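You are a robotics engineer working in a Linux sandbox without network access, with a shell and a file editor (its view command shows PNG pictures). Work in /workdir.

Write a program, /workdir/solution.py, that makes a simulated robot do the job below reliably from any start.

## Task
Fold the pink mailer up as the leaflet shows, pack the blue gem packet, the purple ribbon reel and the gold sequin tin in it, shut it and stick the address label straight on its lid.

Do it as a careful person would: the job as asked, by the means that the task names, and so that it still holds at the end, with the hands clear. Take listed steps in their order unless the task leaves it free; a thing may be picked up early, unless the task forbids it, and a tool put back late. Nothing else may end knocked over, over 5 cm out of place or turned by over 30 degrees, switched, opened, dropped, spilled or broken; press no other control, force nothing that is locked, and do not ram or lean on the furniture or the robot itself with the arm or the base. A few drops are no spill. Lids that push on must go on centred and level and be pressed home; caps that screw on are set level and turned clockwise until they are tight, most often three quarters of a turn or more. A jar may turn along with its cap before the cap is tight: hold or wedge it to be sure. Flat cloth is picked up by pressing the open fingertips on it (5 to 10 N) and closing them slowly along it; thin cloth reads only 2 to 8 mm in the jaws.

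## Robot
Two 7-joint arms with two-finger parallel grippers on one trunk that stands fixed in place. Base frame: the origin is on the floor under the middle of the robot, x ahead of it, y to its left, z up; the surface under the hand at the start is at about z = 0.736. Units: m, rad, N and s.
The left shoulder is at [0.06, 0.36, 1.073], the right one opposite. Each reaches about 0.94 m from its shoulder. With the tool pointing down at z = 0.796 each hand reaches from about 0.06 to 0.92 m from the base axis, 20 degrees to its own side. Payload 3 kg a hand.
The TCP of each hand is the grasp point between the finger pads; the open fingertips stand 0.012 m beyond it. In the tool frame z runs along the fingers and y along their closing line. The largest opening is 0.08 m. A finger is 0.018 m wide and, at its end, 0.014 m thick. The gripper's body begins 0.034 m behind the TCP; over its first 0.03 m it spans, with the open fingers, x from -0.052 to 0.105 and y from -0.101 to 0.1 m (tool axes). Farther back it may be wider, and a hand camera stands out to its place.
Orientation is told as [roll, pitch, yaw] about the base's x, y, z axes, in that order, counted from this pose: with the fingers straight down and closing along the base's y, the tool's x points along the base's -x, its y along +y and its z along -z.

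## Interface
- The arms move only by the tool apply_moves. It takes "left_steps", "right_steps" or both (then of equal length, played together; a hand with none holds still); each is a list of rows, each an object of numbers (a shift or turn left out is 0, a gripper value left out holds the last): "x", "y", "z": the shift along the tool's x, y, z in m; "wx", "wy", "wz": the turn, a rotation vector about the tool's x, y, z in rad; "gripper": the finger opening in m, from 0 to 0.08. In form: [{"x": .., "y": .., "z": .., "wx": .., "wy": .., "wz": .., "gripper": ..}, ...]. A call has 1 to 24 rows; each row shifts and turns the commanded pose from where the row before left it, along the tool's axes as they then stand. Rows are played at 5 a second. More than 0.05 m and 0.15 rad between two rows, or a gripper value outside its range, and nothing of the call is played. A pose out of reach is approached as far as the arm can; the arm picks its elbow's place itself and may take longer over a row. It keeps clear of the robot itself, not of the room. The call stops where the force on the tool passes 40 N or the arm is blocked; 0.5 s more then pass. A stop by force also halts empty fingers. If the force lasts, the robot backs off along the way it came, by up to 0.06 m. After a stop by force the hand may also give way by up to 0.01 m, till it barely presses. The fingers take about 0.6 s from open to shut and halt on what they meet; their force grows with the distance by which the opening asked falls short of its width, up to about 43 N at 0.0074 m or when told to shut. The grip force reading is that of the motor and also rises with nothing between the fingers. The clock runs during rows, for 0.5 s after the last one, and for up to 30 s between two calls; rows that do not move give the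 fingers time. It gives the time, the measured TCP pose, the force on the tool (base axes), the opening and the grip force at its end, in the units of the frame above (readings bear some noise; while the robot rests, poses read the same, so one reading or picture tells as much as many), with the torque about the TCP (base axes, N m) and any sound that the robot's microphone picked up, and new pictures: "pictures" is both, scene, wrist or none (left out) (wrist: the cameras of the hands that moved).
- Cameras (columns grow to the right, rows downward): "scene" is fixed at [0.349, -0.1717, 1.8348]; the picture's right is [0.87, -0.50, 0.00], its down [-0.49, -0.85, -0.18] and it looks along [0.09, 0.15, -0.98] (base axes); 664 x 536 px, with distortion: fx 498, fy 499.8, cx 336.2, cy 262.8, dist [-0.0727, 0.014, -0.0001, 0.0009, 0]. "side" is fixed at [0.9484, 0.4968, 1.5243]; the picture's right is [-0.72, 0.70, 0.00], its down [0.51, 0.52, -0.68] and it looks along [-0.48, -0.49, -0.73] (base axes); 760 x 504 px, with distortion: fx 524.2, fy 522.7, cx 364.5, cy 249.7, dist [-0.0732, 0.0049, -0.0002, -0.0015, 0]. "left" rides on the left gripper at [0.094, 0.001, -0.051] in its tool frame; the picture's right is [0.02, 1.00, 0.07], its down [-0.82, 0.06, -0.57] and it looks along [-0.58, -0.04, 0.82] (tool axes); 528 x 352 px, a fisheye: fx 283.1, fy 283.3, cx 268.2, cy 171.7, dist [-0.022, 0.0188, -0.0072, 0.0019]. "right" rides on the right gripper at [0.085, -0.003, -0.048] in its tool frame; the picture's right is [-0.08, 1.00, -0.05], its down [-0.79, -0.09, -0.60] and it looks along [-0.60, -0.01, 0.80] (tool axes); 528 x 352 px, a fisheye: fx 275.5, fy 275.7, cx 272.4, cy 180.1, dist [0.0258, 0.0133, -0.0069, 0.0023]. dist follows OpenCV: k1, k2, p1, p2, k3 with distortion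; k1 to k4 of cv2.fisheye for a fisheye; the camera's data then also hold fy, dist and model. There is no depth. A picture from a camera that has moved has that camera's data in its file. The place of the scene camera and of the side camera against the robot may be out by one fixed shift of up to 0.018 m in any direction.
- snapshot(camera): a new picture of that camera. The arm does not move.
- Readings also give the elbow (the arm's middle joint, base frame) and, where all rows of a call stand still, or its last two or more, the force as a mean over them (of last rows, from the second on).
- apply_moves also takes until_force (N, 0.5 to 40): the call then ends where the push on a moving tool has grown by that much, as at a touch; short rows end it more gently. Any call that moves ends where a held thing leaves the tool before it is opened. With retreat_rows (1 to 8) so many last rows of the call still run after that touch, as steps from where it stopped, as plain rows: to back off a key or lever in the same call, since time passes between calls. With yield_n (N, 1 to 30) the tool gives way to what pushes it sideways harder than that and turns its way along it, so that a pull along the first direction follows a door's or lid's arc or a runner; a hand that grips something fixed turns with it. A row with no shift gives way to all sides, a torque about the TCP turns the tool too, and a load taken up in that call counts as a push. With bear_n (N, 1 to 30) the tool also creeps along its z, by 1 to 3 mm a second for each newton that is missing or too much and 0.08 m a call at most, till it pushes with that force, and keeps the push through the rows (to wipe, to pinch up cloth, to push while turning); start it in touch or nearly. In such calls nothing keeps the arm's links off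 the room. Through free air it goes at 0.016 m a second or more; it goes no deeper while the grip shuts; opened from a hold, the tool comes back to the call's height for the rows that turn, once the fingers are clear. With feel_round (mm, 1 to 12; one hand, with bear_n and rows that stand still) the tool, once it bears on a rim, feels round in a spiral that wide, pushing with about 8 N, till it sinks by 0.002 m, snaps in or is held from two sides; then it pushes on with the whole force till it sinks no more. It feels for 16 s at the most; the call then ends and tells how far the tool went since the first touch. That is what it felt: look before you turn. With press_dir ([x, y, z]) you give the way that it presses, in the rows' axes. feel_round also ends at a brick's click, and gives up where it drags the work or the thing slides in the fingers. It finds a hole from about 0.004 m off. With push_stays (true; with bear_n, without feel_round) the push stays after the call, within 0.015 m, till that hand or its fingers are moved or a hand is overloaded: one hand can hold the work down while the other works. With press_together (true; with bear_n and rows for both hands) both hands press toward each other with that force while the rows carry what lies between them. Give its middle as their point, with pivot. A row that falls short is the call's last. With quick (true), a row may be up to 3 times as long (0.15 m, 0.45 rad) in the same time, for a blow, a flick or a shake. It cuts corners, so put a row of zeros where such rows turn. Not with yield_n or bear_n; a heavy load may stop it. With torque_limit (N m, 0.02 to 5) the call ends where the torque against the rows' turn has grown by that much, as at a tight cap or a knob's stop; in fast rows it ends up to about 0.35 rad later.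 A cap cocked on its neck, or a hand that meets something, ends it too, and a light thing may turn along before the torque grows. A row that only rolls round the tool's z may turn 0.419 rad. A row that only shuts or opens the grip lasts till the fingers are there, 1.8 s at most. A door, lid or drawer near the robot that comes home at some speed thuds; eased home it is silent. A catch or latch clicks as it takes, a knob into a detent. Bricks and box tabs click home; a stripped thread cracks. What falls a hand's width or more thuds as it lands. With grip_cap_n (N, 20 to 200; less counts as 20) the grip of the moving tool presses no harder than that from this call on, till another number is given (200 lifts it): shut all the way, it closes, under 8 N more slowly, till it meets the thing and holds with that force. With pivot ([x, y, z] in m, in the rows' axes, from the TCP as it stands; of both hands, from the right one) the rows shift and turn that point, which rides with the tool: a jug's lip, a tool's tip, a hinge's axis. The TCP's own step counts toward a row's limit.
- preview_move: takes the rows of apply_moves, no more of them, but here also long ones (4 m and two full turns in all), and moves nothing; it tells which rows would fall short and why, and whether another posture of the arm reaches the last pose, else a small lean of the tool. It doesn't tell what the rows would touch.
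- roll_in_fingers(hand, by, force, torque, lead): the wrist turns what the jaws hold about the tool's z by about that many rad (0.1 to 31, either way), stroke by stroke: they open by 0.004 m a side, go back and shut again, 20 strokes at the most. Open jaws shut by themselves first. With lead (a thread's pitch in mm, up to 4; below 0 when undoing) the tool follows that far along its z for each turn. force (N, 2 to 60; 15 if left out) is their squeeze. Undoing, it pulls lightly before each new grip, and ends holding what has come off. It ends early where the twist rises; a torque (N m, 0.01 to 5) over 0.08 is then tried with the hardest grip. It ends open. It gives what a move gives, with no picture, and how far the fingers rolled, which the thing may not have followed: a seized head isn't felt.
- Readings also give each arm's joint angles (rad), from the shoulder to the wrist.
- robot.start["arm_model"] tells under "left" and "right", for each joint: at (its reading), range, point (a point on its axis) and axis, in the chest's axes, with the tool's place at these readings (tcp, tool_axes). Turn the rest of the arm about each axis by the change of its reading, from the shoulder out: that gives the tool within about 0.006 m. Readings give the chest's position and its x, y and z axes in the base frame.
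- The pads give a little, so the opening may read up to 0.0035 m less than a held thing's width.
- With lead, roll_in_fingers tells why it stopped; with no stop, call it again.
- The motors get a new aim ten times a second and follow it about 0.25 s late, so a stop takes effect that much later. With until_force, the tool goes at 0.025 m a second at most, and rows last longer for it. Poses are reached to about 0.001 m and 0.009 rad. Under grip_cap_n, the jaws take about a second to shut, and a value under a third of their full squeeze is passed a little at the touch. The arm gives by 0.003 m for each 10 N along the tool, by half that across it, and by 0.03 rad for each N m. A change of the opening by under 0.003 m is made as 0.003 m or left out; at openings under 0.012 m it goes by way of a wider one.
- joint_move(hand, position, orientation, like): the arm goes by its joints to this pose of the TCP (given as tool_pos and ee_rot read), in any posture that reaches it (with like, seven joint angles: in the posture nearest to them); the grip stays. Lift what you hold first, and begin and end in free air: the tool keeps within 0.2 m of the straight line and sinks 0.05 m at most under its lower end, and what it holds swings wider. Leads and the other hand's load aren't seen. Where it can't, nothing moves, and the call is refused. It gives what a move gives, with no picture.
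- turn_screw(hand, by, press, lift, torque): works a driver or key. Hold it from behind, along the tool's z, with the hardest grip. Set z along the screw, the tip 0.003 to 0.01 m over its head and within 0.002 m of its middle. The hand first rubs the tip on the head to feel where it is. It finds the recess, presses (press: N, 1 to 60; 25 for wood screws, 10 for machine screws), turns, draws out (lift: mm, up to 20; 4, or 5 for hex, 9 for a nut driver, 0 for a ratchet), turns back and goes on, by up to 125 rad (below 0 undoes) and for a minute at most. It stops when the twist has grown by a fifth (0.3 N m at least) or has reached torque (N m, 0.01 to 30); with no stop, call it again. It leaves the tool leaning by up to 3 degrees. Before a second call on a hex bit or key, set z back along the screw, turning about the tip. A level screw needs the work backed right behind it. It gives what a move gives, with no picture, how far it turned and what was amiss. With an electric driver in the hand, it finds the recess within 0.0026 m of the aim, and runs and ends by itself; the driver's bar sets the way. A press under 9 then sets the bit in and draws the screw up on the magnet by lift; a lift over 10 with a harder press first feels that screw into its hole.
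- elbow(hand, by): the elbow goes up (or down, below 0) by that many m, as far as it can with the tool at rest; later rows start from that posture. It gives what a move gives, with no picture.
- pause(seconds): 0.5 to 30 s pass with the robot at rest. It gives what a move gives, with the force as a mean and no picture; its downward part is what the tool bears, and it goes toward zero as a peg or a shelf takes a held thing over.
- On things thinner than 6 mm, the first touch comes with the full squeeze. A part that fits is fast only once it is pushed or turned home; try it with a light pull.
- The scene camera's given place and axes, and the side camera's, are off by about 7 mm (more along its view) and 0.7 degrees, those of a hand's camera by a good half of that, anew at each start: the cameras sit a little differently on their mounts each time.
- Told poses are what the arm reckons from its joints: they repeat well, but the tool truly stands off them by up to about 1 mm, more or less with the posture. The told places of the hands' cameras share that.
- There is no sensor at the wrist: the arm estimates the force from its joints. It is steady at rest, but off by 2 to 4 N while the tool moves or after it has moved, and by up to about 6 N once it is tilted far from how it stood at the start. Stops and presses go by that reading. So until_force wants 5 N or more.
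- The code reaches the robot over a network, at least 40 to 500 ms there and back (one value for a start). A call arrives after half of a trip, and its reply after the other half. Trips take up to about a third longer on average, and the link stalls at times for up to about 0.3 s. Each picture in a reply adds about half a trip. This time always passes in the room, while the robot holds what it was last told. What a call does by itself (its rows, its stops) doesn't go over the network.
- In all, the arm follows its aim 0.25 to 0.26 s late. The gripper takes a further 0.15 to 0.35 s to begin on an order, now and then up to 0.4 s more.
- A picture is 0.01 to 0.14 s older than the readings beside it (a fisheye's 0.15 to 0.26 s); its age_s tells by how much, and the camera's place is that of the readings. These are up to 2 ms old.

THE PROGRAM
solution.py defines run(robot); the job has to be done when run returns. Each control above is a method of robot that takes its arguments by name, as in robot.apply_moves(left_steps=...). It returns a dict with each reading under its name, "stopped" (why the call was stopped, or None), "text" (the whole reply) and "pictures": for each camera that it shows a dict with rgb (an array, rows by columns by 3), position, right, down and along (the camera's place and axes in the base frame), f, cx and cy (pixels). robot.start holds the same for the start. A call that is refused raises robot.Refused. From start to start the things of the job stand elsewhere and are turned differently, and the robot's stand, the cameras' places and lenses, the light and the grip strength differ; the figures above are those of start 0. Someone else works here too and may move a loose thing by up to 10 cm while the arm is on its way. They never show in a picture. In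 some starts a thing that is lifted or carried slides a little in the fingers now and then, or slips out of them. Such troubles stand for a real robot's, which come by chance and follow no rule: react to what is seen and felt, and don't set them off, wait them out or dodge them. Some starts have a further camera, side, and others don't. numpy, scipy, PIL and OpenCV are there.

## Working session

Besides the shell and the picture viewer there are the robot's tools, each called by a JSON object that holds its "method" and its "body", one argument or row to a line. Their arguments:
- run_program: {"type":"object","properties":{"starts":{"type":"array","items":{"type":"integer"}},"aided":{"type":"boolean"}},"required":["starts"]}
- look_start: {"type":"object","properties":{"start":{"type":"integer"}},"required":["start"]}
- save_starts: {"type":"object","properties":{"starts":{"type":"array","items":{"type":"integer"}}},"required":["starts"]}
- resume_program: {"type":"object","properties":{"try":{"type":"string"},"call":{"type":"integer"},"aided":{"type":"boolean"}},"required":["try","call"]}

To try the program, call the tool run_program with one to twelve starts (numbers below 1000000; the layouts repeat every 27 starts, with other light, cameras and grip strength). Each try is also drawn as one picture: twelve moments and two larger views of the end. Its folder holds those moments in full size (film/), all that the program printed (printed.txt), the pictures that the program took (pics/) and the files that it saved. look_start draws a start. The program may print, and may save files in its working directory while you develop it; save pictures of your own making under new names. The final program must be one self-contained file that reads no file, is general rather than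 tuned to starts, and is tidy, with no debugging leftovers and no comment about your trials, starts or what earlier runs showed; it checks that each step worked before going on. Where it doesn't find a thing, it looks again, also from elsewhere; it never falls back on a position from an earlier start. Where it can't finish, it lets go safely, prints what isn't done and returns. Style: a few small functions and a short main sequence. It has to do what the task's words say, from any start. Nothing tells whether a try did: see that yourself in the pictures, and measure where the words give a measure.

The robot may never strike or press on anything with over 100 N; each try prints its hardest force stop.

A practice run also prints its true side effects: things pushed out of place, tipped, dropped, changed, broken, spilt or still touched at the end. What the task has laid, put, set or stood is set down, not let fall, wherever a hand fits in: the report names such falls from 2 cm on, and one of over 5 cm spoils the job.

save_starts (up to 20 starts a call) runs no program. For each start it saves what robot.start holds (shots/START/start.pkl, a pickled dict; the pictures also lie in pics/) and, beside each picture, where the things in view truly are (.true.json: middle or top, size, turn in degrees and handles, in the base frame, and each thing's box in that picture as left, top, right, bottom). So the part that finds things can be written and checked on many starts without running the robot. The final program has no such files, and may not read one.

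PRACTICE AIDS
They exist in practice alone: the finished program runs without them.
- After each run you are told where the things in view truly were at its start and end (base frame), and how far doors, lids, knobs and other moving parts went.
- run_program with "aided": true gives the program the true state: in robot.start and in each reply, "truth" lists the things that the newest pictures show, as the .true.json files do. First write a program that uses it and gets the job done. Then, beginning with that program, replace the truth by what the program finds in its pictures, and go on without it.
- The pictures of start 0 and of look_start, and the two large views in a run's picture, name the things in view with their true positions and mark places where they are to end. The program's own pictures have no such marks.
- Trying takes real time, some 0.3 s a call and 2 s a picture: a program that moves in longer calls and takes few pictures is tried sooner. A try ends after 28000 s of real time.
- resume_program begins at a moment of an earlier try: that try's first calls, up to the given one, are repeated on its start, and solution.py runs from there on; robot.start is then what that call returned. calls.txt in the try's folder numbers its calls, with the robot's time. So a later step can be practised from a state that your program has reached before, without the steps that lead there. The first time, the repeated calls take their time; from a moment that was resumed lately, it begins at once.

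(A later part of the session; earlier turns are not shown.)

```bash
cd /workdir && cat src/base.py src/main.py
```

```text
import re
from contextlib import suppress
from functools import partial

import cv2
import numpy as np
from scipy.ndimage import gaussian_filter, gaussian_filter1d, grey_closing, minimum_filter
from scipy.optimize import least_squares
from scipy.spatial.transform import Rotation as Rot

DOWN = np.diag([-1.0, 1.0, -1.0])
HANDS = ("left", "right")
X, Y, Z = np.eye(3)
SLIPPED = "left the tool"
SHOULDER = {"left": np.array([0.06, 0.36, 1.073]), "right": np.array([0.06, -0.36, 1.073])}


def unit(v):
    v = np.asarray(v, float)
    return v / np.linalg.norm(v)


def turn(axis, deg):
    return Rot.from_rotvec(unit(axis) * np.radians(deg)).as_matrix()


def axes(z, x):
    """Tool axes with the fingers along z and the camera side towards x."""
    z = unit(z)
    x = unit(np.asarray(x, float) - z * np.dot(x, z))
    return np.column_stack([x, np.cross(z, x), z])


def project(cam, pts):
    """Where points show in the picture of a hand's fisheye camera."""
    d = np.asarray(pts, float) - cam["position"]
    x, y = d @ cam["right"], d @ cam["down"]
    r = np.hypot(x, y) + 1e-12
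    t = np.minimum(np.arctan2(r, d @ cam["along"]), 1.4)
    s = t * np.polyval([*cam["dist"][::-1], 1], t * t) / r
    return np.stack([cam["f"] * x * s + cam["cx"], cam["fy"] * y * s + cam["cy"]], -1)


class Unfinished(Exception):
    """A step has not worked, and trying again has not helped."""


class Bumped(Unfinished):
    """A hand has met something where it should have moved freely."""


def row(start, end):
    """The row of a move from one pose to another."""
    shift = start[1].T @ (end[0] - start[0])
    return dict(zip(("x", "y", "z", "wx", "wy", "wz"), map(float, (*shift, *Rot.from_matrix(start[1].T @ end[1]).as_rotvec()))))


class Arms:
    """Both hands, moved by absolute poses: (position, tool axes, opening), where None keeps the last value."""

    def __init__(self, robot):
        self.robot = robot
        self.last = robot.start
        if "left_tool_pos" not in self.last:
            self.last = robot.pause(seconds=0.5)
        self.aim = {h: self.pose(h) for h in HANDS}
        self.clicks, self.holds = 0, {}

    def pose(self, hand):
        r = self.last
        return np.array(r[hand + "_tool_pos"]), Rot.from_euler("xyz", r[hand + "_ee_rot"]).as_matrix() @ DOWN

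    def force(self, hand):
        return np.array(self.last[hand + "_ft_force"])

    def width(self, hand):
        return self.last[hand + "_gripper_width"] * 1000

    def look(self, hand):
        return self.robot.snapshot(camera=hand)["pictures"][hand]

    def reaches(self, hand, *poses):
        rows = list(map(row, (self.aim[hand], *poses), poses))
        return "fall short" not in self.robot.preview_move(**{hand + "_steps": rows})["text"]

    def trim(self, hand, share):
        """Draw the reckoned aim towards the measured pose."""
        (p, R), (q, S) = self.aim[hand], self.pose(hand)
        share = 1.0 if np.linalg.norm(q - p) > 0.002 else share
        self.aim[hand] = p + share * (q - p), R @ Rot.from_rotvec(share * Rot.from_matrix(R.T @ S).as_rotvec()).as_matrix()

    def plan(self, ways, step, spin):
        """Divide the hands' ways into equally many short steps."""
        at = dict(self.aim)
        tracks = {h: [] for h in ways}
        for i in range(max(map(len, ways.values()))):
            to, n = {}, 1
            for h, w in ways.items():
                p, R, g = (tuple(w[i]) + (None, None))[:3] if i < len(w) else (None, None, None)
                p = at[h][0] if p is None else np.asarray(p, float)
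                R = at[h][1] if R is None else R
                rv = Rot.from_matrix(at[h][1].T @ R).as_rotvec()
                to[h] = p, R, g, rv
                n = max(n, int(np.ceil(max(np.linalg.norm(p - at[h][0]) / step, np.linalg.norm(rv) / spin) - 1e-6)))
            for h, (p, R, g, rv) in to.items():
                for t in np.arange(1, n + 1) / n:
                    tracks[h].append((at[h][0] + t * (p - at[h][0]), at[h][1] @ Rot.from_rotvec(t * rv).as_matrix(), g))
                at[h] = p, R
        return tracks

    def go(self, step=0.045, spin=0.14, carrying=False, **kw):
        """Each hand follows its list of poses, side by side. The move goes on after one jolt in a wanted contact, or if card leaves the jaws."""
        ways = {h: kw.pop(h) for h in HANDS if h in kw}
        tracks, jolts = self.plan({h: [w] if isinstance(w, tuple) else w for h, w in ways.items()}, step, spin), 0
        while any(tracks.values()):
            part = {h: t[:24] for h, t in tracks.items()}
            stop = self.play(part, **kw)
            if not stop:
                if "bear_n" not in kw and any(np.linalg.norm(self.aim[h][0] - t[-1][0]) > 0.004 for h, t in part.items()):
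                    return "out of reach"
                tracks = {h: t[24:] for h, t in tracks.items()}
                continue
            if "passed its limit" in stop:
                for hand, push in list(self.holds.items()):
                    self.press(hand, *push)
                jolts, moving = jolts + 1, any(f"({h} hand)" in stop for h in part)
                if "bear_n" in kw or "until_force" in kw and moving:
                    return stop
                if jolts > 1 or moving and not kw:
                    raise Bumped(stop)
            elif "blocked" in stop:
                raise Bumped(stop)
            elif carrying or "bear_n" in kw or SLIPPED not in stop:
                return stop
            done = int(re.search(r"row (\d+)|$", stop)[1] or 1) - 1
            tracks = self.plan({h: t[done:] for h, t in tracks.items()}, step, spin)

    def play(self, tracks, pushing=False, **kw):
        steps = {}
        for hand, track in tracks.items():
            self.holds.pop(hand, None)
            rows = steps[hand + "_steps"] = []
            for p, R, g in track:
                rows.append(row(self.aim[hand], (p, R)))
                if g is not None:
                    rows[-1]["gripper"] = float(g)
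                self.aim[hand] = p, R
        self.last = self.robot.apply_moves(**steps, **kw)
        self.clicks += "click" in str(self.last.get("heard"))
        for hand in HANDS:
            if self.last["stopped"] or hand in tracks and "bear_n" in kw:
                self.trim(hand, 1.0)
            elif hand in tracks and not pushing:
                self.trim(hand, 0.4)
        return self.last["stopped"]

    def press(self, hand, force, way=-Z, shift=0):
        """Push that way, and keep pushing until the hand is moved."""
        p, R = self.aim[hand]
        for _ in range(3):
            track = [(q, R, None) for q in np.linspace(self.aim[hand][0], p + shift, 2 + int(np.linalg.norm(shift) / 0.002))[1:]]
            if not self.play({hand: track + track[-1:] * 4}, bear_n=force, push_stays=True, press_dir=(R.T @ way).tolist()):
                break
        self.holds[hand] = force, way

    def straighten(self, hand):
        """Bring a strayed elbow back into the plane of the arm, with the hand pointing down."""
        q = self.last[hand + "_joint angles"]
        if max(abs(q[2]), abs(q[4])) > 0.2:
            p = self.last[hand + "_tool_pos"]
            swing = np.arctan2(0.36 + (p[1] if hand == "right" else -p[1]), p[0] - 0.06)
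            self.last = self.robot.joint_move(hand=hand, position=p, orientation=self.last[hand + "_ee_rot"],
                                              like=[float(swing), q[1], 0, q[3], 0, q[5], q[6] + q[4]])
            self.trim(hand, 1.0)

    def touch(self, hand, depth=20):
        """Straight down to the first touch; gives the height of the TCP there."""
        self.go(step=0.0015, until_force=5, **{hand: (self.aim[hand][0] - depth / 1000 * Z,)})
        return self.pose(hand)[0][2]


class Frame:
    """A frame on the table, in mm; it may be mirrored."""

    def __init__(self, origin, M):
        self.O, self.M = np.array(origin, float), M
        self.yaw = np.degrees(np.arctan2(M[1, 0], M[0, 0]))

    def P(self, x, y, z):
        return self.O + self.M @ np.array([x, y, z]) / 1000

    def local(self, pts):
        return (pts - self.O) @ self.M * 1000

    def sub(self, x, y, yaw=0):
        return Frame(self.P(x, y, 0), self.M @ turn(Z, yaw))

    def side(self, hand):
        """The frame whose x points to that hand's side."""
        return Frame(self.O, self.M @ np.diag([1 if hand == "right" else -1, 1, 1]))

    def of(self, pose, pt=(0, 0, 12)):
        """Where the point pt of a tool in that pose is."""
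        return self.M.T @ ((pose[0] - self.O) * 1000 + pose[1] @ np.multiply(pt, (1, np.linalg.det(self.M), 1)))

    def at(self, x, y, z, R, pt=(0, 0, 12), g=None):
        """The pose that puts the point pt of a tool with the axes R at x, y, z."""
        R = self.M @ R
        return self.P(x, y, z) - R @ np.array(pt) / 1000, axes(R[:, 2], R[:, 0]), None if g is None else g / 1000


OUT, FRONT = axes(-Z, X), axes(-Z, -Y)
TIP, HEEL = (0, 0, 12), (-9, 0, 12)
OTHER = dict(zip(HANDS, HANDS[::-1]))


def wrap(deg):
    return (deg + 180) % 360 - 180


def polar(r, deg):
    return r * np.cos(np.radians(deg)), r * np.sin(np.radians(deg))


def move(a, hand, way, step=45, **kw):
    return a.go(step=step / 1000, **{hand: way}, **kw)


def rise(a, hand, by=60, g=None):
    move(a, hand, (a.aim[hand][0] + by / 1000 * Z, None, None if g is None else g / 1000))


def jaws(a, hand, g, force=200):
    for _ in range(3):
        if not move(a, hand, [(None, None, g / 1000)] * 8, pushing=True, grip_cap_n=force):
            break
    return a.width(hand)


def wait(a, seconds):
    a.last = a.robot.pause(seconds=seconds)


def home(a, y, *hands):
    """Park hands high up, to the sides of the work at y."""
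    a.go(**{h: ((0.52, y + (0.33 if h == "left" else -0.33), 1.04), DOWN, 0.08) for h in hands})
    for hand in hands:
        a.straighten(hand)


def insist(step, *args, tries=3):
    """Repeat a step until it tells that it has worked."""
    if not any(step(*args) for _ in range(tries)):
        raise Unfinished(f"the step '{step.__name__}' has failed {tries} times")


def fold_up(a, table, m):
    make_room(a, table, m)
    S(a, 'F')
    insist(front_wall, a, m)
    for hand in ("right", "left"):
        S(a, 'ears ' + hand[0])
        insist(ears, a, m, hand)
    S(a, 'B')
    insist(back_wall, a, m)
    for hand in ("right", "left"):
        S(a, 'side ' + hand[0])
        insist(side_wall, a, m, hand)
        S(a, 'roll ' + hand[0])
        roll_in(a, m, hand)
        anchor(a, m, hand)
        m.locate(OTHER[hand])
    rise(a, "left")
    m.fix("front", "back")
    m.loose.add("lid")
    m.locate(*HANDS)


def pack_all(a, table, m):
    for name in FINDERS:
        S(a, name[:3])
        insist(pack, a, table, m, name)


def shut(a, table, m):
    S(a, 'wing l')
    brace(a, m, "right")
    insist(wing, a, m, "left")
    rise(a, "right")
    m.locate(*HANDS)
    S(a, 'wing r')
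    brace(a, m, "left")
    insist(wing, a, m, "right")
    S(a, 'tuck')
    insist(crease_tuck, a, m)
    S(a, 'shut')
    if not swing_lid(a, m):
        raise Unfinished("the lid doesn't stay down")
    m.fix("left wing", "right wing", "tuck", "lid")
    m.locate(*HANDS)


def label(a, table, m):
    S(a, 'label')
    home(a, m.frame.O[1], *HANDS)
    insist(take_label, a, table)
    stick_label(a, table, Frame(m.frame.P(20, 0, 62.5), m.frame.M))
    f = m.locate(*HANDS)
    shots = table.eyes.shoot(left=f.at(-300, 0, 240, FRONT), right=f.at(20, -10, 170, FRONT))[1:]
    l = find_label(shots, f.P(20, 0, 0), (50, 60), 1, 63, (box(-45, 45, -48, 48), -0.8))
    if not l or fit_label(shots, l)[1] < 0.5:
        raise Unfinished("the label isn't to be seen on the lid")


def let_go(a):
    """Set down what is carried, open the jaws and take the hands away."""
    for hand in HANDS:
        if a.last[hand + "_gripper_force"] > 10 and a.width(hand) > 30:
            a.touch(hand, 200)
        jaws(a, hand, min(80, a.width(hand) + 25))
    for hand in HANDS:
        rise(a, hand, max(0, 1.02 - a.aim[hand][0][2]) * 1000)
    home(a, 0.05, *HANDS)


def run(robot):
    a = Arms(robot)
    eyes = Eyes(a)
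    jobs = {"folding the mailer": fold_up, "packing it": pack_all, "shutting it": shut, "labelling it": label}
    try:
        S(a, 'survey')
        shots, frame = survey(a, eyes)
        home(a, 0.05, *HANDS)
        table, m = Table(eyes, shots, frame.O[2]), Mailer(eyes, frame)
        S(a, 'room')
        for name in list(jobs):
            jobs[name](a, table, m)
            del jobs[name]
    except (Unfinished, robot.Refused) as trouble:
        print(f"Not done: {', '.join(jobs)}; {trouble}.")
    with suppress(Bumped, robot.Refused):
        let_go(a)
```

```bash
cd /workdir && cat src/see.py src/eyes.py src/find.py
```

```text
def box(x0, x1, y0, y1):
    return [(x0, y0), (x1, y0), (x1, y1), (x0, y1)]


def mirrored(half):
    return half + [(-x, y) for x, y in half[::-1]]


def blank():
    """The panels of the flat mailer in mm: parent, a point of the crease, the crease's direction, outline."""
    ear = [(85, 54.5), (132.5, 54.5), (132.5, 94.7), (108, 109), (85, 110.3)]
    wing = [(77, 116), (90, 118), (103, 125), (118, 140), (131, 163), (130, 187), (77, 206)]
    panels = {"base": (None, (0, 0), X, box(-88.2, 88.2, -51.5, 51.5)),
              "front": ("base", (0, -51.5), -X, mirrored([(6, -102), (12, -112.3), (85, -112.3), (85, -51.5)])),
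              "back": ("base", (0, 51.5), X, box(-85, 85, 51.5, 112.7)),
              "lid": ("back", (0, 112.7), X, box(-77, 77, 112.7, 212.2)),
              "tuck": ("lid", (0, 212.2), X, mirrored([(73, 212.2), (72.5, 250), (67, 261), (57, 267.4)]))}
    for hand, s in zip(HANDS, (-1, 1)):
        for name, parent, outline in (("front ear", "front", [(x, -y) for x, y in ear]), ("back ear", "back", ear), ("wing", "lid", wing),
                                      ("outer", "base", box(88.2, 149.3, -52.8, 52.8)),
                                      ("top", hand + " outer", box(149.3, 156.1, -49, 49)),
                                      ("inner", hand + " top", [(156.1, -48.6), (215.5, -46), (215.5, 46), (156.1, 48.6)])):
            panels[f"{hand} {name}"] = parent, (s * outline[0][0], 0), -s * Y, [(s * x, y) for x, y in outline]
    return panels


def rim(outline, pitch=6):
    """Points along an outline, clear of its corners, with their outward normals."""
    corners = np.float32(outline)
    sense = np.sign(cv2.contourArea(corners, True))
    rows = []
    for p, q in zip(corners, np.roll(corners, -1, 0)):
        along = unit(q - p)
        for t in np.linspace(0, 1, 2 + int(np.linalg.norm(q - p) / pitch))[1:-1]:
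            rows.append([(*(p + t * (q - p)), 0, 1), (sense * along[1], -sense * along[0], 0, 0)])
    return np.array(rows)


PINK = np.float32((0.25, 0.095))
BLUR = 0.4
PANELS = blank()
OUTLINES = [rim(p[3]) for p in PANELS.values()]
CORNERS = [np.array([(*np.add(p, t * np.subtract(q, p)), 0, 1) for p, q in zip(o, o[1:] + o[:1]) for t in np.arange(4) / 4])
           for *_, o in PANELS.values()]


def placed(frame, angles):
    """For each panel, the matrix that takes its middle plane from the flat blank to the base frame."""
    T = {None: np.c_[frame.M / 1000, frame.P(0, 0, 1.5)]}
    for name, (parent, (x, y), axis, _) in PANELS.items():
        A, R = T[parent][:, :3], cv2.Rodrigues(axis * np.radians(angles.get(name, 0)))[0]
        T[name] = np.c_[A @ R, T[parent][:, 3] + (A - A @ R) @ (x, y, 0)]
    return np.array([T[name] for name in PANELS])


def sample(image, px):
    px = np.float32(px)
    return cv2.remap(image, px[..., 0], px[..., 1], cv2.INTER_LINEAR)


def chroma(rgb):
    """Red and blue against green, as logarithms."""
    log = np.log(rgb + 8)
    return log[..., 0::2] - log[..., 1:2]


class Shot:
    """A picture of a hand's camera, with its colours balanced and its place corrected."""

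    def __init__(self, eyes, hand, told, pose, opening):
        self.eyes, self.hand, self.told, self.pose = eyes, hand, told, pose
        rows, columns = np.indices(told["rgb"].shape[:2])
        self.free = np.float32(np.hypot(columns - told["cx"], rows - told["cy"]) < told["f"])
        for s in (-1, 1):
            finger = [(x, s * (opening / 2 + y), z) for x in (-13, 13) for y, z in ((-4, 15), (19, 15), (45, -20), (45, -45), (-4, -45))]
            cv2.fillConvexPoly(self.free, cv2.convexHull(np.int32(project(told, pose[0] + np.dot(finger, pose[1].T) / 1000))), 0)
        self.free = cv2.erode(self.free, np.ones((15, 15)))
        self.balance()

    def balance(self):
        self.rgb = cv2.GaussianBlur(np.float32(self.told["rgb"] * self.eyes.gain[self.hand]), (0, 0), 0.7)
        self.chroma = chroma(self.rgb)
        self.pink = self.chroma.sum(2) / PINK.sum()

    def camera(self, mount=None):
        mount = self.eyes.mount[self.hand] if mount is None else mount
        R = self.pose[1]
        tilt = cv2.Rodrigues(R @ np.radians(mount[3:]))[0]
        return dict(self.told, position=self.told["position"] + R @ mount[:3] / 1000, **{k: tilt @ self.told[k] for k in ("right", "down", "along")})


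def from_above(shots, image, f, half, pitch):
    """What each shot shows on the plane of f, as a map whose columns run along its x, and how far it shows it."""
    x, y = np.meshgrid(*(np.arange(-h, h + pitch / 2, pitch) for h in half))
    pts = f.O + (x[..., None] * f.M[:, 0] + y[..., None] * f.M[:, 1]) / 1000
    pxs = [project(s.camera(), pts) for s in shots]
    return np.array([sample(image(s), px) for s, px in zip(shots, pxs)]), np.array([sample(s.free, px) > 0.99 for s, px in zip(shots, pxs)]), pts


def blend(maps, shown):
    shown = shown.reshape(shown.shape + (1,) * (maps.ndim - 3))
    return np.float32((maps * shown).sum(0) / np.maximum(shown.sum(0), 1))


def best_match(picture, pts, pitch, parts, yaws):
    """The place and turn at which a pattern of weighted outlines, each painted over those before, fits a map best."""
    r = int(max(np.linalg.norm(o, axis=1).max() for o, _ in parts) / pitch) + 1
    picture = np.pad(picture, r)
    found = []
    for yaw in yaws:
        pattern = np.zeros((2 * r + 1, 2 * r + 1), np.float32)
        for outline, weight in parts:
            cv2.fillPoly(pattern, [np.int32(16 * (np.dot(outline, turn(Z, yaw)[:2, :2].T) / pitch + r))], weight, shift=4)
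        _, score, _, (column, row) = cv2.minMaxLoc(cv2.matchTemplate(picture, pattern / abs(pattern).sum(), cv2.TM_CCORR))
        found.append((score, Frame(pts[row, column], turn(Z, yaw))))
    return max(found, key=lambda f: f[0])


def find_steps(image, px, normals, reach):
    """Where the image falls most steeply along each normal, with its values before and after."""
    t = np.arange(-reach - 3, reach + 3.1, 0.5)
    profile = sample(image, px[:, None] + t[:, None] * normals[:, None])
    fall = -gaussian_filter1d(profile, 2, axis=1, order=1)
    i, rows = 6 + (fall * np.exp(-(t / reach / 2) ** 2))[:, 6:-6].argmax(1), np.arange(len(px))
    before, peak, after = (fall[rows, i + k] for k in (-1, 0, 1))
    shift = t[i] + np.clip((after - before) / np.maximum(2 * peak - before - after, 1e-9), -1, 1) / 4
    return px + shift[:, None] * normals, profile[rows, i - 6], profile[rows, i + 6]


def silhouette(cam, T, scale=1):
    mask = np.zeros([int(n * scale) for n in cam["rgb"].shape[:2]], np.uint8)
    px = np.int32(16 * ((project(cam, np.vstack([c @ t.T for c, t in zip(CORNERS, T)])) + 0.5) * scale - 0.5))
    for polygon in np.split(px, np.cumsum([len(c) for c in CORNERS])[:-1]):
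        cv2.fillPoly(mask, [polygon], 1, shift=4)
    return mask


def card_edges(shot, T, reach):
    """Points of the model's silhouette, paired with where the pink ends in the picture; also the share that was found."""
    cam = shot.camera()
    panel = np.repeat(np.arange(len(T)), [len(o) for o in OUTLINES])
    flat, outward = np.vstack(OUTLINES).transpose(1, 0, 2)
    p, out, face = np.einsum("nij,nj->ni", T[panel], flat), np.einsum("nij,nj->ni", T[panel], outward), T[panel, :, 2]
    sight = (cam["position"] - p) / np.linalg.norm(cam["position"] - p, axis=1)[:, None]
    facing = (face * sight).sum(1) * 1000
    flat[:, 2] = 0.8 * np.sign(facing)
    p = p + flat[:, 2:3] * face
    px = project(cam, p)
    normals = (project(cam, p + np.cross(out, face) * 1000) - px)[:, ::-1] * (1, -1)
    normals *= (np.sign((normals * (project(cam, p + out) - px)).sum(1)) / (np.linalg.norm(normals, axis=1) + 1e-9))[:, None]
    probes = px[:, None] + np.array([-4, -2, 2.5, 4, 6])[:, None] * normals[:, None]
    inside = sample(silhouette(cam, T), probes) > 0
    seen = (inside == (1, 1, 0, 0, 0)).all(1) & (sample(shot.free, probes) > 0.99).all(1) & (abs(facing) > 0.1)
    edge, before, after = find_steps(np.minimum(shot.pink, 1.3), px, normals, reach)
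    ok = seen & (before > 0.6) & (after < 0.5) & (before - after > 0.45)
    return (panel[ok], flat[ok], edge[ok], normals[ok]), seen.sum()


def edge_errors(cam, T, edges):
    panel, flat, edge, normals = edges
    return ((project(cam, np.einsum("nij,nj->ni", T[panel], flat)) - edge) * normals).sum(1) + BLUR


def solve(errors, spread):
    """The small changes, in units of their spread, that best remove the errors, of which some may be wild."""
    def residuals(v):
        e = errors(v * spread)
        return np.r_[np.sign(e) * np.sqrt(np.log1p((e / 0.7) ** 2)), 1.5 * v]
    return least_squares(residuals, np.zeros(len(spread)), method="lm", diff_step=1e-4, ftol=1e-4).x * spread


class Mailer:
    """The mailer's place and the angles of its creases, kept up to date from pictures."""

    def __init__(self, eyes, frame):
        self.eyes, self.frame = eyes, frame
        self.angles = dict.fromkeys(PANELS, 0.0)
        self.loose = set()

    def locate(self, *hands, bent=(), view=None):
        """Look at the mailer anew; bent holds the creases just worked on, with the angles that they should have."""
        self.loose.update(bent)
        expected = self.frame, dict(self.angles, **dict(bent))
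        for view, reach in ((view or BOX_VIEW, 24), (FRONT_VIEW, 120), (HIGH_VIEW, 120)):
            shots = self.eyes.view(expected[0].O, view, hands)
            state = search(shots, expected, list(bent), reach)
            (self.frame, self.angles), share = fit(shots, state, {c: 6 if c in bent else 2.5 for c in sorted(self.loose)})
            if share > 0.55:
                return self.frame
        raise Unfinished("the mailer isn't to be seen as it should be")

    def fix(self, *creases):
        self.loose.difference_update(creases)
        self.angles.update(dict.fromkeys(creases, 90.0))


def changed(state, shift=(0, 0, 0), creases=(), by=()):
    frame, angles = state
    return frame.sub(*shift), {**angles, **{c: angles[c] + d for c, d in zip(creases, by)}}


def search(shots, state, creases, reach):
    """Coarse fit: shift, turn and bend the model by turns, so that it covers the pink in the pictures."""
    def cover(state):
        T = placed(*state)
        return sum((silhouette(s.camera(), T, 0.5) * w).sum() for s, w in zip(shots, weights)) - 0.8 * sum(abs(state[1][c] - meant[c]) for c in creases)
    weights = [cv2.resize(s.free * np.interp(s.pink, (0.4, 0.7), (-0.5, 1)), None, fx=0.5, fy=0.5, interpolation=cv2.INTER_AREA) for s in shots]
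    meant = state[1]
    for size, bends in ((reach, [0]), (reach / 2, range(-120, 61, 10)), (12, range(-120, 121, 10)), (6, range(-9, 10, 3))):
        for way in np.diag([size, size, size / 3]):
            state = max((changed(state, t * way) for t in np.linspace(-1, 1, 9)), key=cover)
        for c in creases:
            state = max((changed(state, creases=[c], by=[d]) for d in bends if d == 0 or -45 < state[1][c] + d < 150), key=cover)
    return state


def fit(shots, state, play):
    """Fine fit of the model's silhouette to the edges of the pink; also gives the share of it that then lies on them."""
    def bent(v):
        return changed(state, v[:3], play, v[3:])

    def errors(v):
        T = placed(*bent(v))
        return np.concatenate([edge_errors(s.camera(), T, e) for s, (e, _) in zip(shots, edges)])
    change = np.zeros(3 + len(play))
    for reach in (10, 5, 3):
        edges = [card_edges(s, placed(*bent(change)), reach) for s in shots]
        change = solve(errors, np.r_[10, 10, 4, list(play.values())])
    return bent(change), (abs(errors(change)) < 1.5).sum() / max(40, sum(n for _, n in edges))


class Eyes:
    """The hands' cameras, with the colour balance and the mounting errors that the flat blank reveals."""

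    def __init__(self, a):
        self.a = a
        self.gain = dict.fromkeys(HANDS, np.ones(3))
        self.mount = dict.fromkeys(HANDS, np.zeros(6))

    def shoot(self, high=False, **ways):
        """Move the hands and take a picture with each."""
        a = self.a
        a.go(**ways)
        for hand in ways if high else ():
            a.straighten(hand)
        wait(a, 0.5)
        return [Shot(self, h, a.look(h), a.pose(h), a.width(h)) for h in ways]

    def view(self, centre, pose, hands=HANDS):
        return self.shoot(True, **{h: Frame(centre, turn(Z, -90)).side(h).at(*pose, g=80) for h in hands})

    def balance(self, shots):
        """Scale each camera's colours so that the pinkest part of what it saw has the card's colour."""
        for hand in HANDS:
            colours = np.vstack([cv2.blur(s.chroma, (7, 7))[(s.free > 0) & (s.rgb[..., 1] > 40)] for s in shots if s.hand == hand])
            pink = colours.sum(1)
            red, blue = np.exp(PINK - np.median(colours[pink > np.percentile(pink, 96) - 0.08], 0))
            self.gain[hand] = self.gain[hand] * (red, 1, blue)
        for s in shots:
            s.balance()

    def calibrate(self, shots, f, height_play):
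        """Fit the flat blank and both mounts together; gives its frame and the share of its outline that fits."""
        def errors(v):
            T, mount = placed(Frame(f.P(*v[:3]), f.M @ turn(Z, v[3])), {}), dict(zip(HANDS, v[4:].reshape(2, 6)))
            return np.concatenate([edge_errors(s.camera(mount[s.hand]), T, e) for s, (e, _) in zip(shots, edges)])
        for reach in (14, 6, 3):
            edges = [card_edges(s, placed(f, {}), reach) for s in shots]
            v = solve(errors, np.r_[20, 20, height_play, 5, [3, 3, 5, 0.4, 0.4, 0.4] * 2])
            share = (abs(errors(v)) < 1.5).sum() / max(40, sum(n for _, n in edges))
            f, self.mount = Frame(f.P(*v[:3]), f.M @ turn(Z, v[3])), dict(zip(HANDS, v[4:].reshape(2, 6)))
        return f, share


TABLE = Frame((0.55, 0, 0.736), np.eye(3))
HIGH_VIEW = 220, -20, 350, turn(X, -25) @ FRONT
WIDE_VIEW = 370, 40, 330, turn(X, -25) @ FRONT
REAR_VIEW = 190, 40, 290, turn(Z, 120) @ FRONT
FRONT_VIEW = 170, -30, 260, turn(Z, 55) @ FRONT
BOX_VIEW = 170, 28, 240, turn(Z, 68) @ FRONT
LID_VIEW = 170, 100, 240, turn(Z, 115) @ FRONT


def find_blank(shots):
    maps, shown, pts = from_above(shots, lambda s: np.clip(2 * s.pink - 1, -1, 1), TABLE, (450, 600), 4)
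    return best_match(blend(maps, shown), pts, 4, [(box(-235, 235, -130, 285), -1)] + [(p[3], 1) for p in PANELS.values()], range(0, 360, 4))[1]


def feel_height(a, hand, f):
    """Touch the panel of the blank that is nearest to the middle of the table."""
    p = min((f.P(*np.mean(PANELS[name][3], 0), 12) for name in ("base", "lid", "left inner", "right inner")), key=lambda p: np.linalg.norm(p - TABLE.O))
    home(a, p[1], *HANDS)
    move(a, hand, [(p + z / 1000 * Z, DOWN, 0) for z in (200, 60, 30, 18, 12, 10)])
    z = a.touch(hand) - 0.012
    rise(a, hand, 200, 80)
    return z


def survey(a, eyes):
    """Look over the table from six sides and feel for its height; gives the shots and the flat blank's frame."""
    for first in (HIGH_VIEW, WIDE_VIEW, HIGH_VIEW):
        shots = eyes.view(TABLE.O, first)
        eyes.balance(shots)
        middle = np.clip(find_blank(shots).P(0, 60, 0), (0.5, -0.1, 0), (0.56, 0.1, 1))
        shots += eyes.view(middle, REAR_VIEW) + eyes.view(middle, FRONT_VIEW)
        eyes.balance(shots)
        f, share = eyes.calibrate(shots, find_blank(shots), 10)
        if share > 0.75:
            f.O[2] = np.mean([feel_height(a, hand, f) for hand in HANDS]) - 0.003
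            return shots, eyes.calibrate(shots, f, 0.01)[0]
    raise Unfinished("no flat pink mailer is to be seen")


def find_borders(shots, z):
    """Frames on the table's near edge and on the foot of the leaflet: the long steps in colour on which the views agree."""
    maps, shown, pts = from_above(shots, tones, Frame((0.64, 0, z), np.eye(3)), (420, 600), 4)
    shown = minimum_filter(shown & (maps[..., 1:].sum(3) < 0.9 * PINK.sum()), (1, 5, 5))
    step = np.linalg.norm(gaussian_filter(maps, (0, 1.5, 1, 0), order=(0, 0, 1, 0)), axis=3)
    step, near = blend(np.log(np.clip(step / 0.03, 0.5, 5)), shown), pts[0, :, 0] < 0.62
    return (best_match(step[:, near], pts[:, near], 4, [(box(-1, 1, -450, 450), 1)], np.arange(-15, 15.1, 0.5))[1],
            best_match(step[:, ~near], pts[:, ~near], 4, [(box(-35, -25, -210, 210), -0.3), (box(-2, 2, -210, 210), 1)], range(-30, 31))[1])


def tones(shot):
    return np.dstack([np.log(shot.rgb + 8).mean(2), 1.5 * shot.chroma])


class Thing(Frame):
    """A thing on the table, to be gripped across its y axis unless it is round."""

    def __init__(self, centre, yaw, width, round):
        super().__init__(centre, turn(Z, yaw))
        self.width, self.round = width, round


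def find_packet(shots, centre, half, pitch):
    """A patch of the packet's size that is blue both at its foot and at its top."""
    blue = np.inf
    for z in (0, 0.016):
        maps, shown, pts = from_above(shots, lambda s: s.chroma[..., 1] - s.chroma[..., 0], Frame(centre + z * Z, np.eye(3)), half, pitch)
        blue = np.minimum(blue, grey_closing(blend(maps, shown), 14 // pitch))
    for patch in cv2.findContours(np.uint8(blue > 0.22), cv2.RETR_EXTERNAL, cv2.CHAIN_APPROX_NONE)[0]:
        (column, row), size, yaw = cv2.minAreaRect(patch)
        if 32 < min(size) * pitch < 58 < max(size) * pitch < 92 and blue[round(row), round(column)] > 0.3:
            return Thing(pts[0, 0] + np.array([column * pitch, row * pitch, -16]) / 1000, yaw + 90 * (size[0] < size[1]), min(size) * pitch, False)


def find_disc(shots, centre, half, pitch, gold):
    """The best circle at the height of the tin's and the reel's tops, among those with, or without, a gold rim."""
    maps, shown, pts = from_above(shots, tones, Frame(centre + 0.016 * Z, np.eye(3)), half, pitch)
    dy, dx = (gaussian_filter(maps, (0, 1, 1, 0), order=(0, k, 1 - k, 0)) for k in (1, 0))
    lie = np.stack([(dx * dx - dy * dy).sum(3), 2 * (dx * dy).sum(3)], 3) / ((dx * dx + dy * dy).sum(3, keepdims=True) + 0.03**2)
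    lie, blue = blend(lie, minimum_filter(shown, (1, 5, 5))), blend(maps[..., 2], shown)
    y, x = np.mgrid[-32:33:pitch, -32:33:pitch]

    def around(image, radius, weight=1):
        ring = np.exp(-(np.hypot(x, y) - radius) ** 2 / 3)
        return cv2.filter2D(image, -1, ring * weight / ring.sum(), borderType=cv2.BORDER_CONSTANT)
    circle = np.max([sum(around(lie[..., k], r, f(2 * np.arctan2(y, x))) for k, f in enumerate((np.cos, np.sin))) for r in np.arange(17.5, 29, 1.5)], 0)
    circle *= (around(blue, 22) < -0.3) == gold
    best = np.unravel_index(circle.argmax(), circle.shape)
    if circle[best] > 0.64:
        return Thing(pts[best] - 0.016 * Z, 0, 50, True)


FINDERS = {"gem packet": find_packet, "ribbon reel": partial(find_disc, gold=False), "sequin tin": partial(find_disc, gold=True)}
LABEL, FEEDER = box(-28, 28, -35, 35), box(-60, 60, -11, 107)


def find_label(shots, centre, half, pitch, height=75, ground=(FEEDER, -0.35)):
    """The white label on its darker ground, at that height over the table."""
    maps, shown, pts = from_above(shots, lambda s: np.log(s.rgb[..., 1] + 8), Frame(centre + height / 1000 * Z, np.eye(3)), half, 2 * pitch)
    light = blend(np.clip(grey_closing(maps, (1, 4 // pitch, 4 // pitch)) - np.median(maps[shown]), -0.7, 0.4), shown)
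    score, l = best_match(light, pts, 2 * pitch, [ground, (LABEL, 1)], range(0, 360, 4))
    if score > 0.08:
        return l


def fit_label(shots, l):
    """Fit the label's outline to where its white ends; gives its frame and the share of the outline that fits."""
    def pixels(shot, v, pts):
        return project(shot.camera(), l.P(*v[:3]) + pts @ (l.M @ turn(Z, v[3])).T / 1000)

    def edges(shot):
        px = pixels(shot, change, flat)
        normals = (pixels(shot, change, flat + np.cross(Z, outward)) - px)[:, ::-1] * (-1, 1)
        normals /= np.linalg.norm(normals, axis=1)[:, None]
        edge, before, after = find_steps(grey_closing(shot.rgb[..., 1], 9), px, normals, reach)
        ok = before > 1.15 * after
        return flat[ok], edge[ok], normals[ok]

    def errors(v):
        return np.concatenate([((pixels(s, v, p) - edge) * normals).sum(1) for s, (p, edge, normals) in zip(shots, found)])
    flat, outward = rim(LABEL, 3).transpose(1, 0, 2)[..., :3]
    change = np.zeros(4)
    for reach in (8, 3):
        found = [edges(s) for s in shots]
        change = solve(errors, np.array([10, 10, 2, 10]))
    return Frame(l.P(*change[:3]), l.M @ turn(Z, change[3])), (abs(errors(change)) < 1.5).sum() / len(flat) / len(shots)
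```

```bash
cd /workdir && cat src/things.py
```

```text
# Rectangles about the mailer (half width, front, back) that its card, the fingers and the hands' bodies pass over.
CARD_ROOM = [(218, -52, 52), (132, -112, 205), (77, -112, 266)]
FINGER_ROOM = [(262, -110, 110), (190, -125, 150), (95, -205, 0)]
HAND_ROOM = [(345, -60, 85), (270, -135, 130), (160, -260, 0), (200, 0, 225)]
# The open fingers, the body and the camera of a hand, as boxes in tool axes.
HAND = np.array([((-9, -56, -40), (9, 56, 12)), ((-30, -101, -200), (30, 101, -34)), ((-52, -35, -200), (115, 35, -34))])
PIVOT, SWING = 55, 70


def fence(f, outline, heights):
    """Points all round a thing with that outline."""
    return np.array([f.P(x, y, z) for x, y in [*outline, *rim(outline, 10)[:, 0, :2]] for z in heights])


def gap(f, room, pts):
    """How far each point lies outside the room, in mm."""
    x, y, _ = f.local(np.atleast_2d(pts)).T
    out = np.array([[abs(x) - w, np.maximum(front - y, y - rear)] for w, front, rear in room])
    return (np.linalg.norm(np.maximum(out, 0), axis=1) + np.minimum(out.max(1), 0)).min(0)


def clearance(p, R, pts):
    """How far the nearest of the points is from an open hand in that pose, in mm."""
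    q = ((pts - p) @ R * 1000)[:, None]
    return np.maximum(HAND[:, 0] - q, q - HAND[:, 1]).max(2).min(initial=1000)


class Table:
    """The table's near edge, the things that have to stay where they are, and the things to pack."""

    def __init__(self, eyes, shots, z):
        self.eyes, self.mailer = eyes, np.empty((0, 3))
        self.edge, leaflet = find_borders(shots, z)
        self.area = np.array([(self.edge.O[0] + 0.86) / 2, -0.05, z]), (round((0.94 - self.edge.O[0]) * 500), 620), 2
        self.things = {name: find(shots, *self.area) or self.look_about(name, find) for name, find in FINDERS.items()}
        self.label = find_label(shots, *self.area)
        l = self.locate_label()
        self.fixed = np.vstack([fence(l, FEEDER, (-50, -25, 0)), fence(l, LABEL, [0]), fence(leaflet, box(-12, 10, -215, 215), (10, 60, 120))])

    def near(self, p):
        return np.array([*p[:2], self.edge.O[2]]), (140, 140), 1

    def look_about(self, name, find):
        for view in (HIGH_VIEW, WIDE_VIEW, REAR_VIEW, FRONT_VIEW):
            shots = self.eyes.view(TABLE.O, view)
            home(self.eyes.a, 0.05, *HANDS)
            for shot in shots:
                found = find([shot], *self.area)
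                if found:
                    return found
        raise Unfinished(f"the {name} is nowhere to be seen")

    def locate_label(self):
        """Measure the label on its feeder from two sides."""
        for _ in range(3):
            p = (self.label or self.look_about("label", find_label)).O
            shots = self.eyes.shoot(right=(p + (-0.02, 0.04, 0.14), DOWN, 0.08))
            self.label = find_label(shots, *self.near(p))
            if self.label:
                shots += self.eyes.shoot(right=self.label.at(-45, -25, 80, turn(Y, -35) @ FRONT))
                self.label, share = fit_label(shots, self.label)
                if share > 0.6:
                    return self.label
            self.label = None
        raise Unfinished("the label isn't to be seen on its feeder")

    def obstacles(self, but):
        return np.vstack([self.fixed, self.mailer] + [fence(t, box(-23, 23, -23, 23) if t.round else box(-38, 38, -23, 23), [12])
                                                      for name, t in self.things.items() if t and name != but])


def sweep_gap(f, goal, pts):
    """How far each point stays from the blank on its way to the goal: first slid, then turned."""
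    p, q = f.sub(0, PIVOT), goal.sub(0, PIVOT)
    way = [Frame(p.O + t * (q.O - p.O), p.M) for t in np.linspace(0.2, 1, 5)]
    way += [q.sub(0, 0, t * wrap(f.yaw - goal.yaw)) for t in np.linspace(0, 1, 13)]
    return np.min([gap(w.sub(0, -PIVOT), CARD_ROOM + [(170, -90, 90)], pts) for w in way], 0)


def in_the_way(f, goal, pts):
    return 45 - np.minimum(gap(goal, FINGER_ROOM, pts), sweep_gap(f, goal, pts))


def work_place(f, table):
    """Where to fold: square to the robot, on the table, clear of what must stay and, if it can be, of the loose things."""
    def cost(goal):
        x, y, _ = goal.O
        blocked = max(0, 10 - min(gap(goal, HAND_ROOM, table.fixed).min(), sweep_gap(f, goal, table.fixed).min()))
        overhang = max(0, 150 - table.edge.local(goal.O)[0])
        moves = sum(0.03 if t.O[1] > y else 0.15 for t in table.things.values() if in_the_way(f, goal, t.O)[0] > 0)
        return abs(x - 0.5) + abs(y - 0.05) + 0.1 * blocked + 0.02 * overhang + moves
    return min((Frame((x, y, f.O[2]), turn(Z, -90)) for x in np.arange(0.42, 0.565, 0.01) for y in np.arange(0.03, 0.125, 0.015)), key=cost)


def free_spot(f, goal, table, name, hand, R):
    """The nearest place for a held thing that is out of the way and easy to get at, and the hand's axes there."""
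    p, others = table.things[name].O, table.obstacles(name)
    spots = np.array([(x, y, p[2]) for x in np.arange(0.3, 0.8, 0.01) for y in np.arange(max(table.label.O[1] - 0.16, -0.45), 0.6, 0.01)])
    reach = np.linalg.norm((spots - SHOULDER[hand])[:, :2], axis=1)
    spots = spots[(table.edge.local(spots)[:, 0] > 60) & (reach > 0.37) & (reach < 0.72) & (in_the_way(f, goal, spots) < -20)]
    for q in spots[np.argsort(np.linalg.norm(spots - p, axis=1))]:
        turned = turn(Z, swing(hand, q) - swing(hand, p)) @ R
        if np.linalg.norm(others - q, axis=1).min() > 0.075 and clearance(q + 0.016 * Z, turned, others) > 15:
            return q, turned
    raise Unfinished(f"there is no room to put the {name} aside")


def drag(a, f, goal):
    """Slide and turn the flat blank towards the goal, caged between fingers in two opposite notches."""
    def finger(hand, g, slack, z):
        side = 1 if hand == "right" else -1
        half = abs(g.M.T @ DOWN) @ (9, 14, 0)
        return g.P(*(side * np.sign(notch) * (np.abs(notch) + half[:2] + slack)), z + 12), DOWN, 0

    def both(way):
        for i in range(0, len(way), 8):
            a.go(**{h: [finger(h, g, slack, floor[h] + z) for g, slack, z in way[i:i + 8]] for h in HANDS})

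    def bearing(notch):
        return wrap(f.yaw + np.degrees(np.arctan2(notch[1], notch[0])) + 90)

    def reach(notch):
        return np.clip(bearing(notch) + wrap(goal.yaw - f.yaw), -SWING, SWING) - bearing(notch)
    notches = [n for n in ((132, 52), (132, -52), (-132, 52), (-132, -52)) if abs(bearing(n)) < SWING + 4]
    notch = max(notches, key=lambda n: abs(reach(n)) - 0.01 * abs(bearing(n)))
    floor = dict.fromkeys(HANDS, 0)
    both([(f, 12, 110), (f, 12, 60)])
    for h in HANDS:
        move(a, h, [finger(h, f, (-15, -35), z) for z in (60, 30, 18, 12, 10)])
        a.touch(h)
        floor[h] = max(f.of(a.pose(h))[2] - 1.3, 0.3)
        move(a, h, [finger(h, f, slack, floor[h] + 10) for slack in ((-15, -35), 12)], 15)
    both([(f, 12, 5), (f, 12, 2)] + [(f, slack, 0) for slack in (12, 12, 8, 4, 1)])
    p, q = f.sub(0, PIVOT), goal.sub(0, PIVOT)
    way = [Frame(p.O + t * (q.O - p.O), p.M) for t in np.linspace(0, 1, 2 + int(np.linalg.norm(q.O - p.O) / 0.008))]
    way += [way[-1].sub(0, 0, t) for t in np.linspace(0, reach(notch), 2 + int(abs(reach(notch)) / 2.5))]
    way = [g.sub(0, -PIVOT) for g in way]
    both([(g, 1, 0) for g in way]); D(a, 'drag%.0f%+.0f %.1f %.1f' % (bearing(notch), reach(notch), *floor.values()))
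    both([(way[-1], slack, z) for slack, z in ((1, 0), (6, 0), (12, 0), (12, 0), (12, 20), (12, 110))])
    return way[-1]


def heading(R):
    """How far a downward hand is turned from its usual stance."""
    return np.degrees(np.arctan2(-R[0, 1], R[1, 1]))


def swing(hand, p):
    """The direction from that hand's shoulder to p."""
    return np.degrees(np.arctan2(*(p - SHOULDER[hand])[1::-1]))


def grasp(a, hand, t, obstacles):
    """The pose, as near to the upright and usual one as may be, in which the hand closes across a thing and meets nothing."""
    def pose(yaw, lean):
        R = turn(Z, yaw) @ turn(Y, lean) @ DOWN
        return t.P(0, 0, 4 + abs(R[2]) @ (9, 0, 12)) - turn(Z, yaw) @ X * (0 if t.round else 0.005), R

    def cost(choice):
        p, R = pose(*choice)
        wrist = np.linalg.norm((p - 0.23 * R[:, 2] - SHOULDER[hand])[:2]) * 1000
        room = clearance(p, R, obstacles)
        return abs(choice[0]) + 6 * abs(choice[1]) + 5 * max(0, 12 - room) + 30 * max(0, 2 - room) + 30 * max(0, 316 - wrist, wrist - 750)
    yaws = range(-180, 180, 15) if t.round else wrap(t.yaw + np.array([0, 180]))
    yaws = [y for y in yaws if (y - swing(hand, t.O)) * (1 if hand == "right" else -1) > -100 and abs(y - heading(a.aim[hand][1])) < 160]
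    for choice in sorted(((yaw, lean) for yaw in yaws for lean in (0, -10, -20, 10, 20, 38)), key=cost)[:30]:
        p, R = pose(*choice)
        if a.reaches(hand, (p + 0.13 * Z, R), (p + 0.05 * Z, R), (p, R)):
            return p, R
    raise Unfinished("a thing lies out of reach")


def pick(a, table, name, hand):
    """Come down on a thing, looking twice on the way in case it has been moved, and grip it; gives its width, or None."""
    t, obstacles = table.things[name], table.obstacles(name)
    for height in (0.13, 0.04):
        p, R = grasp(a, hand, t, obstacles)
        was, t = t, FINDERS[name](table.eyes.shoot(**{hand: (p + height * Z, R, 0.08)}), *table.near(t.O))
        table.things[name] = t or (was if height < 0.1 else None)
        if not t or np.linalg.norm(t.O - was.O) > 0.015:
            break
    else:
        p, R = grasp(a, hand, t, obstacles)
        move(a, hand, [(p + z * Z, R) for z in (0.03, 0.022, 0.018)])
        if not move(a, hand, (p,), 2, until_force=8) and abs(jaws(a, hand, 0, 20) - t.width) < 9:
            return a.width(hand)
        jaws(a, hand, 80)
    move(a, hand, (p + 0.13 * Z,)); D(a, 'missed')


def draw_away(a, hand, s, p):
    """Drag a thing that has fallen close beside the mailer outwards, with the fingertips on its top; gives where they end."""
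    x, y, _ = s.local(p)
    move(a, hand, [s.at(x + min(z, 50), y, 24 + z, turn(Y, 40) @ DOWN, HEEL, 0) for z in (140, 50, 20, 8, 2, 0)])
    a.touch(hand)
    a.press(hand, 7, shift=s.M @ X * 0.036); D(a, 'drawn')
    rise(a, hand, 140)
    return s.P(x + 36, y, 0)


def fetch(a, table, name, f):
    """Get a thing into the jaws of the hand on its side of f; gives the hand and the thing's width."""
    for _ in range(10):
        t = table.things[name] = table.things[name] or table.look_about(name, FINDERS[name])
        hand = "left" if t.O[1] > f.O[1] else "right"
        home(a, f.O[1], *HANDS)
        if clearance(*grasp(a, hand, t, table.obstacles(name)), table.mailer) < 5:
            p = draw_away(a, hand, f.side(hand), t.O)
            table.things[name] = FINDERS[name](table.eyes.shoot(**{hand: (None, None, 0.08)}), *table.near(p))
        elif width := pick(a, table, name, hand):
            D(a, '%s w%.1f' % (name, width))
            return hand, width
    raise Unfinished(f"the {name} can't be picked up")


def set_down(a, hand, way, p, width):
    """Carry the held thing along the way, lower it to the first touch, the TCP to p at most, and let go; tells whether it got there."""
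    stop = move(a, hand, way + [(p + z * Z,) for z in (0.045, 0.031, 0.025)], 20, carrying=True)
    if stop and SLIPPED not in stop:
        raise Unfinished("the hand was stopped while carrying")
    if not stop:
        move(a, hand, (p,), 1.5, until_force=6); D(a, 'down%.1f' % ((a.pose(hand)[0] - p)[2] * 1000))
    held = not stop and a.width(hand) > width - 10
    jaws(a, hand, width + 7)
    rise(a, hand, max(0, (p - a.aim[hand][0])[2] * 1000 + 115))
    return held


def put_aside(a, table, name, f, goal):
    hand, width = fetch(a, table, name, f.sub(0, PIVOT))
    p, R = a.aim[hand]
    spot, turned = free_spot(f, goal, table, name, hand, R); D(a, '>%s' % np.round(spot[:2], 2))
    q = np.array([*spot[:2], p[2] - 0.003])
    lift = 0.05 if all(clearance(p + t * (q - p), R, table.fixed) > 30 for t in (0, 0.3, 0.7)) else 0.1
    set_down(a, hand, [(p + lift * Z,), (q + lift * Z, turned)], q, width)
    table.things[name] = FINDERS[name](table.eyes.shoot(**{hand: (None, None, 0.08)}), *table.near(a.aim[hand][0]))
    table.things[name] = table.things[name] or table.look_about(name, FINDERS[name])
    home(a, goal.O[1], hand)


def make_room(a, table, m):
    """Put aside what is in the way, and bring the flat blank to where it can be folded."""
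    goal = work_place(m.frame, table); D(a, 'goal%s' % goal.O[:2])
    for _ in range(12):
        f = m.frame
        blocking = [name for name, t in table.things.items() if in_the_way(f, goal, t.O)[0] > 0]
        if blocking:
            put_aside(a, table, max(blocking, key=lambda name: abs(table.things[name].O[1] - goal.O[1])), f, goal)
            continue
        f = m.locate(*HANDS)
        if np.linalg.norm(f.O - goal.O) < 0.008 and abs(wrap(f.yaw - goal.yaw)) < 3:
            return
        m.frame = drag(a, f, goal)
    raise Unfinished("the blank can't be brought into place")


def pack(a, table, m, name):
    """The packet goes to the right, the reel to the left, and the tin onto the packet."""
    f = m.frame
    table.mailer = np.vstack([outline[:, 0] @ T.T for outline, T in zip(OUTLINES, placed(f, m.angles))])
    hand, width = fetch(a, table, name, f)
    x = (51 - width / 2) * (-1 if name == "ribbon reel" else 1)
    way = [(a.aim[hand][0] + 0.09 * Z,), f.side(hand).at(270, -10, 95, FRONT), f.at(x, -4, 90, FRONT)]
    arrived = set_down(a, hand, way, f.P(x, -4, 28), width)
    p = a.aim[hand][0]
    shots = table.eyes.shoot(**{hand: (None, None, 0.08)}) + table.eyes.shoot(**{hand: f.side(hand).at(200, -40, 170, FRONT)})
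    t = next(filter(None, (FINDERS[name]([shot], *table.near(p)) for shot in shots)), None)
    f = m.locate(*HANDS)
    inside = arrived or gap(f, [(80, -50, 50)], t.O if t else p)[0] < 0
    table.things[name] = None if inside else t
    return inside
```

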